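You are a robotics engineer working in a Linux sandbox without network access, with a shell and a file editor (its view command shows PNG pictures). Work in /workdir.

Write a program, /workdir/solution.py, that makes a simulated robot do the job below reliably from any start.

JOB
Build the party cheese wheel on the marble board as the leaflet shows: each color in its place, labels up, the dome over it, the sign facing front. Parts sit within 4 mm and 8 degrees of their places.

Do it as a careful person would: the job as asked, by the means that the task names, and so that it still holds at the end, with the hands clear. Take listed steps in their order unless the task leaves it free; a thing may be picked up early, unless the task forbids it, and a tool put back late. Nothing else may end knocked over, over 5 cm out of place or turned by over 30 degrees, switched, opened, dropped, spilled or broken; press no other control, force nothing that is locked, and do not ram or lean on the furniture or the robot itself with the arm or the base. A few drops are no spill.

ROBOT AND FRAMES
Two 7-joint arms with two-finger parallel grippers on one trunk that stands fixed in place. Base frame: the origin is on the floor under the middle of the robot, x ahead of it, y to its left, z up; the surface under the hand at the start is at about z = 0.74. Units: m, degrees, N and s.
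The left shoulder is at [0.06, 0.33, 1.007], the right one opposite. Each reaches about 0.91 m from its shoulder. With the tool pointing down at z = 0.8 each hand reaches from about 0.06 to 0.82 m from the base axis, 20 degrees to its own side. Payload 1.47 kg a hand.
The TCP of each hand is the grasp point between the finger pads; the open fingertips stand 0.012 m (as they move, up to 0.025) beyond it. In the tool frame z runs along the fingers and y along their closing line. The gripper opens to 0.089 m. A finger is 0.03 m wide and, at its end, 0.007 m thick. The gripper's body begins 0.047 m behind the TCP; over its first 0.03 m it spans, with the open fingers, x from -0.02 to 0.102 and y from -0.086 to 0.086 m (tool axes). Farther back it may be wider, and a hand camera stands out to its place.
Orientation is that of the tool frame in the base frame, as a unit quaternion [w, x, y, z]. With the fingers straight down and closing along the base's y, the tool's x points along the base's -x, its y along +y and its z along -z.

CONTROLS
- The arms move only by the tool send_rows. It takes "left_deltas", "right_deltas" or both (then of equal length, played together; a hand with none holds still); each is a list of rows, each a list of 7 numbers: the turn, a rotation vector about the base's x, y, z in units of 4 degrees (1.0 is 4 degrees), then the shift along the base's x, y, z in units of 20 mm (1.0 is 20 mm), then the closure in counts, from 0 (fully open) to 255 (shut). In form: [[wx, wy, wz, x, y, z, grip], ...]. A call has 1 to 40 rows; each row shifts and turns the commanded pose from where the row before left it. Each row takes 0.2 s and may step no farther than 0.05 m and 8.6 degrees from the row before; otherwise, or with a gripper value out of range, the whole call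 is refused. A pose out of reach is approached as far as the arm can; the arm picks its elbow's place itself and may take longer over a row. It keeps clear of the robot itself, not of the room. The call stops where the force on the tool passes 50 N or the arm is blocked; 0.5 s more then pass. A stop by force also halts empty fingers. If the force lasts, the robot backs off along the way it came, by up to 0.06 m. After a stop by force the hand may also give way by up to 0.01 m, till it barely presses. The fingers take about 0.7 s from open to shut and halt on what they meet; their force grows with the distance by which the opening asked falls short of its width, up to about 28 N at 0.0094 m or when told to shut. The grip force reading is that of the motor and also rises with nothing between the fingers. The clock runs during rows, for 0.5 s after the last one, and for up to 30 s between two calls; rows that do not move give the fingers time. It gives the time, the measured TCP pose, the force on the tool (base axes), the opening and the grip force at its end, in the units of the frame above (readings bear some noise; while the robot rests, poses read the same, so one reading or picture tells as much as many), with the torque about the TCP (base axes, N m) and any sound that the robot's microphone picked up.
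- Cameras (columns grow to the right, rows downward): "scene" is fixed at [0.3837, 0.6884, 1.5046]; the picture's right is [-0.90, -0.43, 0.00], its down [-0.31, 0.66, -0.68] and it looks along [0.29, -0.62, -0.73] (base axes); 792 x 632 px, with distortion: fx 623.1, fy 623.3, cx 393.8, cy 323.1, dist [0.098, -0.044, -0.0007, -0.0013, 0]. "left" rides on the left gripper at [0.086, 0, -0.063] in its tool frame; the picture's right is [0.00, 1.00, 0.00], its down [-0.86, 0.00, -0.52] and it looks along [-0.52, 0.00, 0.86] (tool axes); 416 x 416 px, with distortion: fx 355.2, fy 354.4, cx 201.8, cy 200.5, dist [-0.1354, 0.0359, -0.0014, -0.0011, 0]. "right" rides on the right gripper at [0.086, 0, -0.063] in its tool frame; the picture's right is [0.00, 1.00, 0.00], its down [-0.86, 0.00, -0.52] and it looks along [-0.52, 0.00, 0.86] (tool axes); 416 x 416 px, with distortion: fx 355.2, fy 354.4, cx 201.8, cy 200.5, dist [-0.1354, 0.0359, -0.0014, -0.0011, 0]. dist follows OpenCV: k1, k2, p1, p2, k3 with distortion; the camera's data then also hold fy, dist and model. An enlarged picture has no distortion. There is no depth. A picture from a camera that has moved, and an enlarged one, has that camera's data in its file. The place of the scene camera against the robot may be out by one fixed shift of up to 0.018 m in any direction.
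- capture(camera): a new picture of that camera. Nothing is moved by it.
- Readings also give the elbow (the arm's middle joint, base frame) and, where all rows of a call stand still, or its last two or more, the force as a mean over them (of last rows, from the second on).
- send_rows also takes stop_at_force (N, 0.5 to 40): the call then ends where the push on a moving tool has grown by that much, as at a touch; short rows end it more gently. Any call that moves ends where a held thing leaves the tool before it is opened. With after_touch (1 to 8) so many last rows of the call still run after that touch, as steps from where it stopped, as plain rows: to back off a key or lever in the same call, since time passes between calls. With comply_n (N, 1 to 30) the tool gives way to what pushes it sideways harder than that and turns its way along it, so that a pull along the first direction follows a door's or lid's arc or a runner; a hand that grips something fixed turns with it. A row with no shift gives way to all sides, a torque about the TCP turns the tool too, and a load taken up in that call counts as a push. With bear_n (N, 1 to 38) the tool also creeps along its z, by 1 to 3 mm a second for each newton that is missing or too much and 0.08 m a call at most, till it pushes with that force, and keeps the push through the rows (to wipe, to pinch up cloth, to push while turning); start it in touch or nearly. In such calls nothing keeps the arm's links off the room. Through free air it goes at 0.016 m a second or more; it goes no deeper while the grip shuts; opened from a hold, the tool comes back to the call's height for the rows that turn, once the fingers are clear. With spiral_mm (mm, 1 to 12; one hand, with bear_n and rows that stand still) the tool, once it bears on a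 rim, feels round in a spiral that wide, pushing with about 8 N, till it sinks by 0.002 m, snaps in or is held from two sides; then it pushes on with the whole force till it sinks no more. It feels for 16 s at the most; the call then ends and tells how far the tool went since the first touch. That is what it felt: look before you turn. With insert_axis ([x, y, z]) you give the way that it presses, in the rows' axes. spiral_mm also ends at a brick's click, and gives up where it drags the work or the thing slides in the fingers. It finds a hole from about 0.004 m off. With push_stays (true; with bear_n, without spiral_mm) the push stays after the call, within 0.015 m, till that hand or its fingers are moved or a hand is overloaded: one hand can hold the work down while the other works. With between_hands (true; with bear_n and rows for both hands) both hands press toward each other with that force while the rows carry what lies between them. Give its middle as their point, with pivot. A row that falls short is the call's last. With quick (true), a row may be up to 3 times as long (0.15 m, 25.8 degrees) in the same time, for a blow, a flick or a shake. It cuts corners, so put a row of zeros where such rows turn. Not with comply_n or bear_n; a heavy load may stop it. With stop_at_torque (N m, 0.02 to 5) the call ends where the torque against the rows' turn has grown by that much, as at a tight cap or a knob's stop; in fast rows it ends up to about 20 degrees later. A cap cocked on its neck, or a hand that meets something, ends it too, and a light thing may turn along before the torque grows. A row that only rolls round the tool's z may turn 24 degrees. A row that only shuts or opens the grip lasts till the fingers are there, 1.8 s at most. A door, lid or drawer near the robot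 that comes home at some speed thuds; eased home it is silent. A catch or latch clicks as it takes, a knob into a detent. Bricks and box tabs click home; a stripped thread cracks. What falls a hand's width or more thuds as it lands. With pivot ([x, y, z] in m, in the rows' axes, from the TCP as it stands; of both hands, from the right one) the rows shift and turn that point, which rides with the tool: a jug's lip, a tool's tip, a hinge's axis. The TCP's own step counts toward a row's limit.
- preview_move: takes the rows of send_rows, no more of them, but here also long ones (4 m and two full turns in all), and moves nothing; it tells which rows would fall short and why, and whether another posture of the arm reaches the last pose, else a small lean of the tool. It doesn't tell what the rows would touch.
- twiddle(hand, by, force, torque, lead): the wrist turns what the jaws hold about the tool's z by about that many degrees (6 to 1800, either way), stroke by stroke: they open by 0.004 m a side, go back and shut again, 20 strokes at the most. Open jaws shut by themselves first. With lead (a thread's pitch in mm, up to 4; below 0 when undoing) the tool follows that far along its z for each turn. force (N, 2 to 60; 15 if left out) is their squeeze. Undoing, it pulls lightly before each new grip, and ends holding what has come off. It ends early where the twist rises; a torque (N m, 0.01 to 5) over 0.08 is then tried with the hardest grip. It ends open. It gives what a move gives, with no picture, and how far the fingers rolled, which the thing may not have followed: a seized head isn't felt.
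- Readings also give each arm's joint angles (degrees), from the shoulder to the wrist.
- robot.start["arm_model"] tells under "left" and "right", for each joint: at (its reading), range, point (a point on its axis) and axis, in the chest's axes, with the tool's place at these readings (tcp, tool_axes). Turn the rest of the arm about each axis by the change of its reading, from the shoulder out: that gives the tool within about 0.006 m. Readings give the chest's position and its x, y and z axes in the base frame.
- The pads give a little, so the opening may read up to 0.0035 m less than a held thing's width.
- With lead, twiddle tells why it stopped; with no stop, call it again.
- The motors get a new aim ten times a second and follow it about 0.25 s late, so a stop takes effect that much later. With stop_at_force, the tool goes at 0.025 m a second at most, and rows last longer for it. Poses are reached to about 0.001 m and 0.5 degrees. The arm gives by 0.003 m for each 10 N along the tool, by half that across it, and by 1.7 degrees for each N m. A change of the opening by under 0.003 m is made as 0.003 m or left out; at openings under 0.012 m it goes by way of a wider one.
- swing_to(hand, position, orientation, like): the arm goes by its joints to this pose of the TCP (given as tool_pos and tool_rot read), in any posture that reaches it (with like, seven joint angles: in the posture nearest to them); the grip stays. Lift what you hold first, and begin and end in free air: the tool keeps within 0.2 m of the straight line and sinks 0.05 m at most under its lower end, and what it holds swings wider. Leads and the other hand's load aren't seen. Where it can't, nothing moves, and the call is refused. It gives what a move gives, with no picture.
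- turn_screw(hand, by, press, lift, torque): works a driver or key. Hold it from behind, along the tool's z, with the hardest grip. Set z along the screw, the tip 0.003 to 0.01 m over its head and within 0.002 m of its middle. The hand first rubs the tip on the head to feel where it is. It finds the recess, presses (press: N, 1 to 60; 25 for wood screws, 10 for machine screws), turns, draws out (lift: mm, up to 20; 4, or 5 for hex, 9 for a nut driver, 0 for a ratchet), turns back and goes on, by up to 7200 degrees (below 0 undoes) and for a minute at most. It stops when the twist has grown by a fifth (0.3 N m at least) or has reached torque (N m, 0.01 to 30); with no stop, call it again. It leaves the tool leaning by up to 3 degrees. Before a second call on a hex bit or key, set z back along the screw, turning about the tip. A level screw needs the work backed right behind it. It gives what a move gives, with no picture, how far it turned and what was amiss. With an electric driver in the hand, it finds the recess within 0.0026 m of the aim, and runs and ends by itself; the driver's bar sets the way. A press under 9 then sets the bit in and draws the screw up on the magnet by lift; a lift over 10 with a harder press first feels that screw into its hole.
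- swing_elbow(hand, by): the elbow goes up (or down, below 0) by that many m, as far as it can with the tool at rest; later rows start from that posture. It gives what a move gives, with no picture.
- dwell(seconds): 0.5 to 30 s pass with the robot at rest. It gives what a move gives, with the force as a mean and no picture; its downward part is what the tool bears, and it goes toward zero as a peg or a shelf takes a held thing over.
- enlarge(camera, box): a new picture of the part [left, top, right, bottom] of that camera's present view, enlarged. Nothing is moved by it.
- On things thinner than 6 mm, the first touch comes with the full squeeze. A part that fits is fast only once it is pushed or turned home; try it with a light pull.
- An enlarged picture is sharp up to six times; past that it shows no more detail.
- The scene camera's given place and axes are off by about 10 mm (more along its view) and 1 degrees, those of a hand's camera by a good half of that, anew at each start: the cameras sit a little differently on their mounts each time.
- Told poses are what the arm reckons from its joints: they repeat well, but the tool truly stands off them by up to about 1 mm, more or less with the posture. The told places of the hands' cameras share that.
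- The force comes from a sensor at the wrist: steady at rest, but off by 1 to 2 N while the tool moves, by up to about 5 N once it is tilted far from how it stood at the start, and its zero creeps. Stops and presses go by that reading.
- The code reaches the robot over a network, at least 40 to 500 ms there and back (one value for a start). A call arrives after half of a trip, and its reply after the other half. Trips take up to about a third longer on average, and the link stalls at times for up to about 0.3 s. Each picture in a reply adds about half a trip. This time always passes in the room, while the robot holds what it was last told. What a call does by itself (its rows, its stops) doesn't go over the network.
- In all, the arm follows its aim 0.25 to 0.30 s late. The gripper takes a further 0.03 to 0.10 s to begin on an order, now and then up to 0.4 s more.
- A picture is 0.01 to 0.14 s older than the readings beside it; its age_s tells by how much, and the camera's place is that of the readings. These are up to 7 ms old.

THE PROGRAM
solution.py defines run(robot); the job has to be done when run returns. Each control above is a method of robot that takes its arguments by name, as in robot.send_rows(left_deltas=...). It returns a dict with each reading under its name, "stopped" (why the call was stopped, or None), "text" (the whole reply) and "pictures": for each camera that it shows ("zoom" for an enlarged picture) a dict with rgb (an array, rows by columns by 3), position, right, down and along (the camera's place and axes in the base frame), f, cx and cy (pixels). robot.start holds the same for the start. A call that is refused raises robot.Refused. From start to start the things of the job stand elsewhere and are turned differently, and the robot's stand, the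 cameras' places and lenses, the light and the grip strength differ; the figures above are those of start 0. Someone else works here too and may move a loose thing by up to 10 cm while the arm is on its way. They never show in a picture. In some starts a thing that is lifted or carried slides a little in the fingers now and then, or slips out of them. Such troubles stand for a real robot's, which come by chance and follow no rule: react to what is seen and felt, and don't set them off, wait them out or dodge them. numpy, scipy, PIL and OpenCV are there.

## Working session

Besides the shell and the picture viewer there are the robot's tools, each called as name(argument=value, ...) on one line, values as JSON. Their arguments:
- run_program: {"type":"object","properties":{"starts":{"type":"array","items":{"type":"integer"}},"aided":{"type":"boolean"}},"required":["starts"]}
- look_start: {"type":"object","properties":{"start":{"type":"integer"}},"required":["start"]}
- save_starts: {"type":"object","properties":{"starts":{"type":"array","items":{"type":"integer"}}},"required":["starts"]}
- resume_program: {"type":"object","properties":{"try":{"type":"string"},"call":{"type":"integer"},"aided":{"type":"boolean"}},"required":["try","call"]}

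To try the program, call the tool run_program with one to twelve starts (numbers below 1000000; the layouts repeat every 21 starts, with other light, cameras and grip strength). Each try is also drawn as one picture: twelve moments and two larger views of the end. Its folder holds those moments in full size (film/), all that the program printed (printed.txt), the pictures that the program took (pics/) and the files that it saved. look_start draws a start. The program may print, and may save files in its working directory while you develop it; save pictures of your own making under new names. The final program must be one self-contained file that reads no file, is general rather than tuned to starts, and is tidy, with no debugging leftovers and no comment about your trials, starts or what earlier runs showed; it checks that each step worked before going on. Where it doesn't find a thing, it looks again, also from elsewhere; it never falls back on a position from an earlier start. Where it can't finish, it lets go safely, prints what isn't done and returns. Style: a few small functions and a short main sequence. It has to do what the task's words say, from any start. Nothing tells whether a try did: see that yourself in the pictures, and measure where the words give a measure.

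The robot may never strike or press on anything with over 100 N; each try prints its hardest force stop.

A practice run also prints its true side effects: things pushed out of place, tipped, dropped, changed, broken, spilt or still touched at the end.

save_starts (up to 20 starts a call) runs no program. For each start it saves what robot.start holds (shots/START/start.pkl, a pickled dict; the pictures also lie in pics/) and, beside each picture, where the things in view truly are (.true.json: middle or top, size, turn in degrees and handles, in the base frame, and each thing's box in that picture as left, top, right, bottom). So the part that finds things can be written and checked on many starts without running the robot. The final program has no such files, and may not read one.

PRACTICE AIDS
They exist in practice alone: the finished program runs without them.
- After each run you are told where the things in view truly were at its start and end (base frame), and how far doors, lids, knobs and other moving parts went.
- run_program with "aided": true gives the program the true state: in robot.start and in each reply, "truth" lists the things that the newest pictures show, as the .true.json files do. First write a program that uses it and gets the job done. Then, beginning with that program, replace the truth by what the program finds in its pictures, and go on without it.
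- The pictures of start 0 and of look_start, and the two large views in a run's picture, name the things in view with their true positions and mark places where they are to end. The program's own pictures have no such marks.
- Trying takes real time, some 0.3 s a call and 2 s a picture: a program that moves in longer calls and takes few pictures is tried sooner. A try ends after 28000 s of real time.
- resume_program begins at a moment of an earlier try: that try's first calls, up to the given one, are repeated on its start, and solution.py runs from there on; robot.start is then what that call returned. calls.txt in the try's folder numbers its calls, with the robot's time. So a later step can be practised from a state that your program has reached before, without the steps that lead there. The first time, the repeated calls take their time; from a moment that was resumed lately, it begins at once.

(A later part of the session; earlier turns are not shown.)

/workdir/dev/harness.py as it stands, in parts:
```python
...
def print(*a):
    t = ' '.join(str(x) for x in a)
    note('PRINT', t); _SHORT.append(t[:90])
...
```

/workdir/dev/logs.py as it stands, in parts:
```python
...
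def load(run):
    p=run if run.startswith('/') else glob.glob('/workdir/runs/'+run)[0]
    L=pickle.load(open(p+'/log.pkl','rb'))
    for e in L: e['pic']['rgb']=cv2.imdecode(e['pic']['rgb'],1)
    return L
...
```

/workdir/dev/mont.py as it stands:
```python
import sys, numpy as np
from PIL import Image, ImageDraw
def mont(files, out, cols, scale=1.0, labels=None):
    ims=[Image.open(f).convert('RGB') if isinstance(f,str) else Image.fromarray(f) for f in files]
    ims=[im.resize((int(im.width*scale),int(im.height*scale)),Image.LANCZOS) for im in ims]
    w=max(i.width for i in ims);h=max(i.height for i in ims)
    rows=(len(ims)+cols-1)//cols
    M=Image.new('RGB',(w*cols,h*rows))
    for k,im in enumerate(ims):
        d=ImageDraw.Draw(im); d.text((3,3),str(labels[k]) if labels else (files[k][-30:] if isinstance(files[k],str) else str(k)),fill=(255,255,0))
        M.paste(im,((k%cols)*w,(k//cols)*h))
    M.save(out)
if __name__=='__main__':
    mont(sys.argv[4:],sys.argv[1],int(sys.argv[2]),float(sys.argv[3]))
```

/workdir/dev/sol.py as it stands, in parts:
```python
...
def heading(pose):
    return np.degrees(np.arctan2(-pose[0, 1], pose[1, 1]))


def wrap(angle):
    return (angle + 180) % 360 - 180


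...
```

```bash
cd /workdir/dev && cat > t_jyaw2.py <<'E'
from logs import *
import sys
for r in sorted(sum([glob.glob('/workdir/runs/'+g) for g in sys.argv[1:]],[])):
    L=pickle.load(open(r+'/log.pkl','rb'))
    print(r)
    on=False
    for i,e in enumerate(L):
        j=[t for t in e['things'] if t[0]=='jar']
        t=[t for t in e['truth'] or [] if 'jar' in t['name']]
        if not j or not t: continue
        p=j[0][2]; t=t[0]
        if e['load']=='jar': p=e['tool']@np.linalg.inv(e['grip'])
        d=np.linalg.norm(np.array(e['target'])[:2]-p[:2,3]) if e['target'] is not None else 1
        if d<0.005 and 'review' not in e['caller']:
            print('  ',i,e['caller'][:34].ljust(34),'belief %.1f tilt %.1f'%(heading(p),np.degrees(np.arccos(min(1,p[2,2])))),'truth',wrap(t['yaw']-90),'tilt',t['tilt'],'diff %.1f'%wrap(heading(p)-t['yaw']+90),'tool %.1f'%heading(e['tool']), 'dxy',((np.array(t['centre'])[:2]-(p@[0,0,.032,1])[:2])*1000).round(1))
E
python3 t_jyaw2.py 023_start0 024_start32 024_start38 029_start20041 022_start0 022_start7
```

```text
/workdir/runs/022_start0
   104 look_round<inspect<move_on         belief -2.4 tilt 0.1 truth -165.0 tilt 0 diff 162.6 tool -76.0 dxy [ 0.4 -0.6]
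   105 look_round<inspect<move_on         belief -2.4 tilt 0.1 truth -165.0 tilt 0 diff 162.6 tool 66.2 dxy [ 0.4 -0.6]
   106 look_round<inspect<move_on         belief -2.4 tilt 0.1 truth -165.0 tilt 0 diff 162.6 tool -73.7 dxy [ 0.4 -0.6]
   107 look_round<inspect<move_on         belief -2.4 tilt 0.1 truth -165.0 tilt 0 diff 162.6 tool 176.6 dxy [ 0.4 -0.6]
   108 locate<pick<carry                  belief -164.0 tilt 0.0 truth -165.0 tilt 0 diff 1.0 tool -134.1 dxy [0.1 0. ]
   109 locate<close_on<pick               belief -164.0 tilt 0.1 truth -165.0 tilt 0 diff 1.0 tool -134.1 dxy [-0.1  0.4]
   110 measure_load<pick<carry            belief -163.5 tilt 0.1 truth -165.0 tilt 0 diff 1.5 tool -133.5 dxy [0.4 0.5]
   111 measure_load<put<carry             belief 179.9 tilt 0.3 truth 178.0 tilt 0 diff 1.9 tool -150.4 dxy [-0.5  0.6]
   112 locate<put<carry                   belief 179.8 tilt 0.0 truth 178.0 tilt 0 diff 1.8 tool -150.3 dxy [0.8 0.2]
   131 measure_load<put<carry             belief 179.8 tilt 0.1 truth 178.0 tilt 0 diff 1.8 tool 179.9 dxy [0.4 0.8]
   132 look_in_holder<look_for<advance    belief 179.8 tilt 0.1 truth 178.0 tilt 0 diff 1.8 tool -101.4 dxy [0.4 0.8]
   138 rummage<look_for<advance           belief 179.8 tilt 0.1 truth 178.0 tilt 0 diff 1.8 tool 151.0 dxy [0.4 0.8]
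   139 look_round<rummage<look_for        belief 179.8 tilt 0.1 truth 178.0 tilt 0 diff 1.8 tool 43.4 dxy [0.4 0.8]
   140 look_round<rummage<look_for        belief 179.8 tilt 0.1 truth 178.0 tilt 0 diff 1.8 tool 54.2 dxy [0.4 0.8]
   141 look_round<rummage<look_for        belief 179.8 tilt 0.1 truth 178.0 tilt 0 diff 1.8 tool -111.8 dxy [0.4 0.8]
   142 look_round<rummage<look_for        belief 179.8 tilt 0.1 truth 178.0 tilt 0 diff 1.8 tool 151.2 dxy [0.4 0.8]
/workdir/runs/022_start7
   131 look_round<inspect<move_on         belief -1.8 tilt 0.0 truth 143.0 tilt 0 diff -144.8 tool 58.6 dxy [ 2.6 -4.5]
   132 look_round<inspect<move_on         belief -1.8 tilt 0.0 truth 143.0 tilt 0 diff -144.8 tool 56.3 dxy [ 2.6 -4.5]
   133 look_round<inspect<move_on         belief -1.8 tilt 0.0 truth 143.0 tilt 0 diff -144.8 tool -83.8 dxy [ 2.6 -4.5]
   134 look_round<inspect<move_on         belief -1.8 tilt 0.0 truth 143.0 tilt 0 diff -144.8 tool 166.1 dxy [ 2.6 -4.5]
   135 locate<pick<carry                  belief 144.0 tilt 0.0 truth 143.0 tilt 0 diff 1.0 tool -156.1 dxy [0.7 0.6]
   136 locate<close_on<pick               belief 144.0 tilt 0.0 truth 143.0 tilt 0 diff 1.0 tool -155.9 dxy [0.6 1.3]
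   137 measure_load<pick<carry            belief 144.1 tilt 0.1 truth 143.0 tilt 0 diff 1.1 tool -155.9 dxy [1.2 0.6]
   138 measure_load<put<carry             belief 179.8 tilt 0.2 truth 132.0 tilt 90 diff 47.8 tool -120.2 dxy [ 21.7 193. ]
   163 measure_load<put<carry             belief -119.9 tilt 0.2 truth -97.0 tilt 1 diff -22.9 tool 60.4 dxy [-0.3 -1.3]
   164 locate<put<carry                   belief -120.0 tilt 0.0 truth -98.0 tilt 0 diff -22.0 tool 59.9 dxy [-0. -1.]
   165 look_round<inspect<move_on         belief -120.0 tilt 0.1 truth -98.0 tilt 0 diff -22.0 tool 58.3 dxy [ 0.2 -0.8]
   166 look_round<inspect<move_on         belief -120.0 tilt 0.1 truth -98.0 tilt 0 diff -22.0 tool 55.8 dxy [ 0.2 -0.8]
   167 look_round<inspect<move_on         belief -120.0 tilt 0.1 truth -98.0 tilt 0 diff -22.0 tool -84.2 dxy [ 0.2 -0.8]
   168 look_round<inspect<move_on         belief -120.0 tilt 0.1 truth -98.0 tilt 0 diff -22.0 tool 166.0 dxy [ 0.2 -0.8]
   169 locate<pick<carry                  belief -98.0 tilt 0.0 truth -98.0 tilt 0 diff 0.0 tool -143.0 dxy [0.9 0.6]
   170 locate<close_on<pick               belief -98.0 tilt 0.1 truth -98.0 tilt 0 diff -0.0 tool -143.1 dxy [0.8 1. ]
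   171 measure_load<pick<carry            belief -98.1 tilt 0.3 truth -98.0 tilt 0 diff -0.1 tool -143.1 dxy [0.6 1.1]
   172 measure_load<put<carry             belief -179.7 tilt 0.1 truth -178.0 tilt 3 diff -1.7 tool 135.2 dxy [ 2.2 -1.4]
   173 locate<put<carry                   belief 179.8 tilt 0.0 truth -178.0 tilt 0 diff -2.2 tool 135.2 dxy [1.9 0. ]
   186 measure_load<put<carry             belief 179.8 tilt 0.0 truth -178.0 tilt 0 diff -2.2 tool 179.8 dxy [ 1.2 -0.1]
   187 locate<put<carry                   belief 179.8 tilt 0.0 truth -178.0 tilt 0 diff -2.2 tool 179.9 dxy [ 1.2 -0.1]
/workdir/runs/023_start0
   104 look_round<inspect<move_on         belief -12.6 tilt 0.0 truth -165.0 tilt 0 diff 152.4 tool 68.7 dxy [ 0.9 -0.2]
   105 look_round<inspect<move_on         belief -12.6 tilt 0.0 truth -165.0 tilt 0 diff 152.4 tool 66.0 dxy [ 0.9 -0.2]
   106 look_round<inspect<move_on         belief -12.6 tilt 0.0 truth -165.0 tilt 0 diff 152.4 tool -73.7 dxy [ 0.9 -0.2]
   107 look_round<inspect<move_on         belief -12.6 tilt 0.0 truth -165.0 tilt 0 diff 152.4 tool 176.3 dxy [ 0.9 -0.2]
   108 locate<pick<carry                  belief -164.0 tilt 0.0 truth -165.0 tilt 0 diff 1.0 tool -179.2 dxy [ 0.3 -0.7]
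   109 locate<close_on<pick               belief -164.0 tilt 0.1 truth -165.0 tilt 0 diff 1.0 tool -179.2 dxy [0.3 0.4]
   110 measure_load<pick<carry            belief -163.7 tilt 0.1 truth -165.0 tilt 0 diff 1.3 tool -178.7 dxy [1.  0.4]
   111 measure_load<put<carry             belief 179.6 tilt 0.1 truth 178.0 tilt 0 diff 1.6 tool 164.6 dxy [0.6 0.4]
   112 locate<put<carry                   belief 179.8 tilt 0.0 truth 178.0 tilt 0 diff 1.8 tool 164.8 dxy [ 1.3 -0.1]
/workdir/runs/024_start32
   110 look_round<inspect<move_on         belief -6.5 tilt 0.1 truth 63.0 tilt 0 diff -69.5 tool -67.0 dxy [-0.9 -0.5]
   111 look_round<inspect<move_on         belief -6.5 tilt 0.1 truth 63.0 tilt 0 diff -69.5 tool 75.5 dxy [-0.9 -0.5]
   112 look_round<inspect<move_on         belief -6.5 tilt 0.1 truth 63.0 tilt 0 diff -69.5 tool -64.4 dxy [-0.9 -0.5]
   113 look_round<inspect<move_on         belief -6.5 tilt 0.1 truth 63.0 tilt 0 diff -69.5 tool -174.3 dxy [-0.9 -0.5]
   114 locate<pick<carry                  belief 64.0 tilt 0.0 truth 63.0 tilt 0 diff 1.0 tool 154.2 dxy [-1.  -0.1]
   115 locate<close_on<pick               belief 64.0 tilt 0.0 truth 63.0 tilt 0 diff 1.0 tool 154.1 dxy [-0.6  0.3]
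   116 measure_load<pick<carry            belief 63.6 tilt 0.2 truth 63.0 tilt 0 diff 0.6 tool 153.6 dxy [-0.3  0.4]
   124 look_round<inspect<look_for        belief 53.6 tilt 0.2 truth 147.0 tilt 0 diff -93.4 tool 75.3 dxy [-0.4  0.2]
   125 look_round<inspect<look_for        belief 53.6 tilt 0.2 truth 147.0 tilt 0 diff -93.4 tool 89.4 dxy [-0.4  0.2]
   126 look_round<inspect<look_for        belief 53.6 tilt 0.2 truth 147.0 tilt 0 diff -93.4 tool -50.4 dxy [-0.4  0.2]
   127 look_round<inspect<look_for        belief 53.6 tilt 0.2 truth 147.0 tilt 0 diff -93.4 tool -160.3 dxy [-0.4  0.2]
   128 look_round<inspect<move_on         belief 146.0 tilt 0.0 truth 147.0 tilt 0 diff -1.0 tool -35.9 dxy [-0.1 -0. ]
   129 look_round<inspect<move_on         belief 146.0 tilt 0.0 truth 147.0 tilt 0 diff -1.0 tool 89.7 dxy [-0.1 -0. ]
   130 look_round<inspect<move_on         belief 146.0 tilt 0.0 truth 147.0 tilt 0 diff -1.0 tool -50.6 dxy [-0.1 -0. ]
   131 look_round<inspect<move_on         belief 146.0 tilt 0.0 truth 147.0 tilt 0 diff -1.0 tool -160.4 dxy [-0.1 -0. ]
   132 locate<pick<carry                  belief 146.0 tilt 0.0 truth 147.0 tilt 0 diff -1.0 tool -124.1 dxy [-0.3 -0.2]
   133 locate<close_on<pick               belief 146.0 tilt 0.0 truth 147.0 tilt 0 diff -1.0 tool -124.1 dxy [-0.6  0.5]
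   134 measure_load<pick<carry            belief 146.4 tilt 0.3 truth 147.0 tilt 0 diff -0.6 tool -123.6 dxy [-0.5  1.2]
   135 measure_load<put<carry             belief 179.5 tilt 0.3 truth -178.0 tilt 1 diff -2.5 tool -90.5 dxy [-0.6  1.3]
   136 locate<put<carry                   belief 179.9 tilt 0.0 truth -177.0 tilt 0 diff -3.1 tool -89.8 dxy [-1.   0.6]
   173 measure_load<put<carry             belief 179.9 tilt 0.1 truth -177.0 tilt 0 diff -3.1 tool 120.0 dxy [-1.2  0.6]
   174 locate<put<carry                   belief 179.9 tilt 0.1 truth -177.0 tilt 0 diff -3.1 tool 120.6 dxy [-1.2  0.6]
/workdir/runs/024_start38
   158 look_round<inspect<move_on         belief -30.3 tilt 0.0 truth -172.0 tilt 0 diff 141.7 tool 70.3 dxy [0.2 0.7]
   159 look_round<inspect<move_on         belief -30.3 tilt 0.0 truth -172.0 tilt 0 diff 141.7 tool 94.0 dxy [0.2 0.7]
   160 look_round<inspect<move_on         belief -30.3 tilt 0.0 truth -172.0 tilt 0 diff 141.7 tool -98.4 dxy [0.2 0.7]
   161 locate<pick<carry                  belief -172.0 tilt 0.0 truth -172.0 tilt 0 diff 0.0 tool 173.1 dxy [0.1 0. ]
   162 locate<close_on<pick               belief -172.0 tilt 0.1 truth -172.0 tilt 0 diff 0.0 tool 173.1 dxy [0.5 0.6]
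   163 measure_load<pick<carry            belief -172.4 tilt 0.4 truth -172.0 tilt 0 diff -0.4 tool 172.6 dxy [0.1 0.6]
   164 measure_load<put<carry             belief 180.0 tilt 0.3 truth 178.0 tilt 2 diff 2.0 tool 165.3 dxy [1.1 0.3]
   165 locate<put<carry                   belief 179.8 tilt 0.0 truth 177.0 tilt 0 diff 2.8 tool 164.8 dxy [0.6 1.9]
   178 measure_load<put<carry             belief 179.8 tilt 0.1 truth 177.0 tilt 0 diff 2.8 tool 179.9 dxy [1.  0.4]
   179 locate<put<carry                   belief 179.8 tilt 0.1 truth 177.0 tilt 0 diff 2.8 tool 180.0 dxy [1.  0.4]
/workdir/runs/029_start20041
   73 look_round<inspect<move_on         belief 6.7 tilt 0.1 truth 143.0 tilt 0 diff -136.3 tool -87.1 dxy [0.6 2.1]
   74 look_round<inspect<move_on         belief 6.7 tilt 0.1 truth 143.0 tilt 0 diff -136.3 tool 68.6 dxy [0.6 2.1]
   75 look_round<inspect<move_on         belief 6.7 tilt 0.1 truth 143.0 tilt 0 diff -136.3 tool -97.2 dxy [0.6 2.1]
   76 look_round<inspect<move_on         belief 6.7 tilt 0.1 truth 143.0 tilt 0 diff -136.3 tool 165.7 dxy [0.6 2.1]
   77 locate<pick<carry                  belief 144.0 tilt 0.0 truth 143.0 tilt 0 diff 1.0 tool 83.9 dxy [0.1 2.1]
   78 locate<close_on<pick               belief 144.0 tilt 0.1 truth 143.0 tilt 0 diff 1.0 tool 83.9 dxy [0.3 2.1]
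   79 measure_load<pick<carry            belief 144.0 tilt 0.6 truth 143.0 tilt 0 diff 1.0 tool 84.0 dxy [-0.4  1.8]
   80 measure_load<put<carry             belief 179.6 tilt 0.2 truth 178.0 tilt 0 diff 1.6 tool 119.0 dxy [0.4 1.6]
   81 locate<put<carry                   belief 179.6 tilt 0.0 truth 177.0 tilt 0 diff 2.6 tool 119.1 dxy [1.7 1.7]
   94 measure_load<put<carry             belief 179.6 tilt 0.1 truth 177.0 tilt 0 diff 2.6 tool -179.8 dxy [1.3 1.4]
   95 locate<put<carry                   belief 179.7 tilt 0.1 truth 177.0 tilt 0 diff 2.7 tool -179.7 dxy [0.7 1.2]
```

```bash
cd /workdir && ls runs/030_start20048 runs/030_start20048/film; ls runs/030_start20048/pics | wc -l; cat runs/030_start20048/printed.txt; cat dev/t_pics.py; cat dev/t_jar2.py; cat dev/logs.py
```

```text
runs/030_start20048:
calls.txt
film
film.png
pics
printed.txt
solution.py

runs/030_start20048/film:
00_0s.png
01_36s.png
02_59s.png
03_97s.png
04_137s.png
05_172s.png
06_240s.png
07_301s.png
08_415s.png
09_574s.png
10_637s.png
11_742s.png
250
The party wheel is built.
import sys,glob,cv2,numpy as np
ims=[]
for a in sys.argv[1:]:
    r,rng=a.split(':'); lo,hi=map(int,rng.split('-'))
    for f in sorted(glob.glob('/workdir/runs/'+r+'/pics/*_zoom.png')):
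        n=int(f.split('/')[-1].split('_')[0])
        if lo<=n<=hi:
            im=cv2.resize(cv2.imread(f),(260,260),interpolation=cv2.INTER_AREA); cv2.putText(im,r[-5:]+' '+str(n),(4,16),0,.5,(0,255,255),1); ims.append(im)
ims+=[0*ims[0]]*(-len(ims)%6)
cv2.imwrite('m1.png',np.vstack([np.hstack(ims[k:k+6]) for k in range(0,len(ims),6)]))
from logs import *
import sol,sys
def measure(view, shape, tool, grip, angles, slack):
    expected, pads = tool @ inv(grip), tool @ level(z=0.015)
    slides = [moved(pads @ frame(turn=(0, angle, 0)) @ inv(pads) @ expected, -drop * UP) for angle in angles for drop in (0, 0.005, 0.01)]
    fits = [fit([view], shape, pose, slack, 0.003, tool) for pose in slides]
    choices = [expected, *fits]
    sizes = np.array([len(view.outline(shape, pose)[0]) + 1 for pose in choices])
    scores = np.array([rate(view, shape, pose)[0] for pose in choices]) * np.minimum(sizes / sizes[0], 1)
    doubts = np.array([0] + [0.01 + 10 * distance + 0.003 * angle for distance, angle in (gap(expected, pose) for pose in fits)])
    best = np.argmax(scores - doubts)
    return choices[best], scores[best]
V={'cur':(range(-24,25,8),IN_HAND),'a0s8':((0,),IN_HAND),'a0s1':((0,),(0.005,0.0008,0.005,1,1,1.5)),'a0s.3':((0,),(0.005,0.0008,0.005,.3,.3,1.5)),'a0s.1':((0,),(0.005,0.0008,0.005,.1,.1,.1))}
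R={k:[] for k in V}
for r in sorted(sum([glob.glob('/workdir/runs/'+g) for g in sys.argv[1:]],[])):
    try: L=load(r)
    except Exception: continue
    g0=None;n=0;up=False
    for i,e in enumerate(L[:-1]):
        if e['load']=='jar' and e['caller'].startswith('measure_load'):
            t=[t for t in e['truth'] if 'jar' in t['name']]
            if not t: continue
            t=t[0]
            if e['caller'][13:16]=='pic':
                g0=e['grip']; n=0; up=(e['tool']@inv(g0))[2,2]>0.95
            n+=1
            if not up or n>2 or t['tilt']>60: continue
            view=view_of(e); view.screens+= [(globals()[s] if isinstance(s,str) else s,p) for nm,s,p in e['things'] if nm!='jar']
            est=e['tool']@inv(g0)
            ang=np.degrees(np.arccos(unit(view.eye-apply(est,JAR.middle))@est[:3,2]))
            out=[]
            for k,(a,s) in V.items():
                p,sc=measure(view,JAR,e['tool'],g0,a,s)
                d=(apply(p,JAR.middle)-t['centre'])*1000; tl=np.degrees(np.arccos(min(1,p[2,2])))
                R[k].append((norm(d[:2]),d[2],abs(tl-t['tilt']),sc)); out.append(f'{k} {norm(d[:2]):.1f} {d[2]:.1f} t{tl:.1f} s{sc:.2f}')
            print(r[14:],i,n,f'view {ang:.0f} true {t["tilt"]}',' | '.join(out),flush=True)
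for k,v in R.items():
    v=np.array(v); print(k,'lat mean %.2f max %.2f  z sd %.2f max %.2f tilt mean %.2f max %.2f score min %.2f'%(v[:,0].mean(),v[:,0].max(),v[:,1].std(),abs(v[:,1]).max(),v[:,2].mean(),v[:,2].max(),v[:,3].min()))
import pickle, glob, numpy as np, cv2
from sol import *
from mont import mont
def load(run):
    p=run if run.startswith('/') else glob.glob('/workdir/runs/'+run)[0]
    L=pickle.load(open(p+'/log.pkl','rb'))
    for e in L: e['pic']['rgb']=cv2.imdecode(e['pic']['rgb'],1)
    return L
def view_of(e,mount=None):
    return View(e['pic'],e['tool']@CAMERA,e['mount'] if mount is None else mount,[(Gripper.at(e['opening']).shape,e['tool'])])
def draw(e,view,items,scale=1):
    im=cv2.resize(e['pic']['rgb'],None,fx=scale,fy=scale,interpolation=cv2.INTER_CUBIC).copy()
    for shape,pose,col in items:
        _,px,_,_,_=view.outline(shape,pose)
        for p in px: cv2.circle(im,(int((p[0]+.5)*scale*8),int((p[1]+.5)*scale*8)),6,col,-1,cv2.LINE_AA,3)
    return im
def true_pose(t):
    n=t['name']; c=t['centre']
    if 'cheese piece' in n: return WEDGE,level(c[0],c[1],c[2]-0.022,t['yaw']-90)
    if 'jar' in n: return JAR,level(c[0],c[1],c[2]-0.032,t['yaw']-90)
    if 'dome' in n: return DOME,level(c[0],c[1],c[2]-0.0545,t['yaw'])
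    if 'post' in n: return POST,level(c[0],c[1],c[2]-0.058,t['yaw']+90)
    if 'sign' in n: return SIGN,level(c[0],c[1],c[2]-0.029,t['yaw']+90)
    if 'board' in n: return BOARD,level(c[0]-0.018,c[1],TABLE,t['yaw']+90)
```

```bash
cd /workdir/dev && cat > t_jpics.py <<'E'
from logs import *
import sys
ims=[]
for r in sorted(sum([glob.glob('/workdir/runs/'+g) for g in sys.argv[1:]],[])):
    L=load(r)
    idx=[i for i,e in enumerate(L) if e['load']=='jar' and 'put' in e['caller']]
    if not idx: continue
    i=idx[-1]
    for k in (i-1,i,i+1):
        ims.append(cv2.resize(L[k]['pic']['rgb'],(380,380),interpolation=cv2.INTER_AREA)[...,::-1])
    rv=[k for k,e in enumerate(L) if 'review' in e['caller'] and k>i]
    k=rv[8] if len(rv)>8 else i+1
    ims.append(cv2.resize(L[k]['pic']['rgb'],(380,380),interpolation=cv2.INTER_AREA)[...,::-1])
cv2.imwrite('m1.png',np.vstack([np.hstack(ims[k:k+4]) for k in range(0,len(ims),4)]))
E
python3 t_jpics.py 024_start32 024_start38 029_start20041
```

```text
(no output)
```

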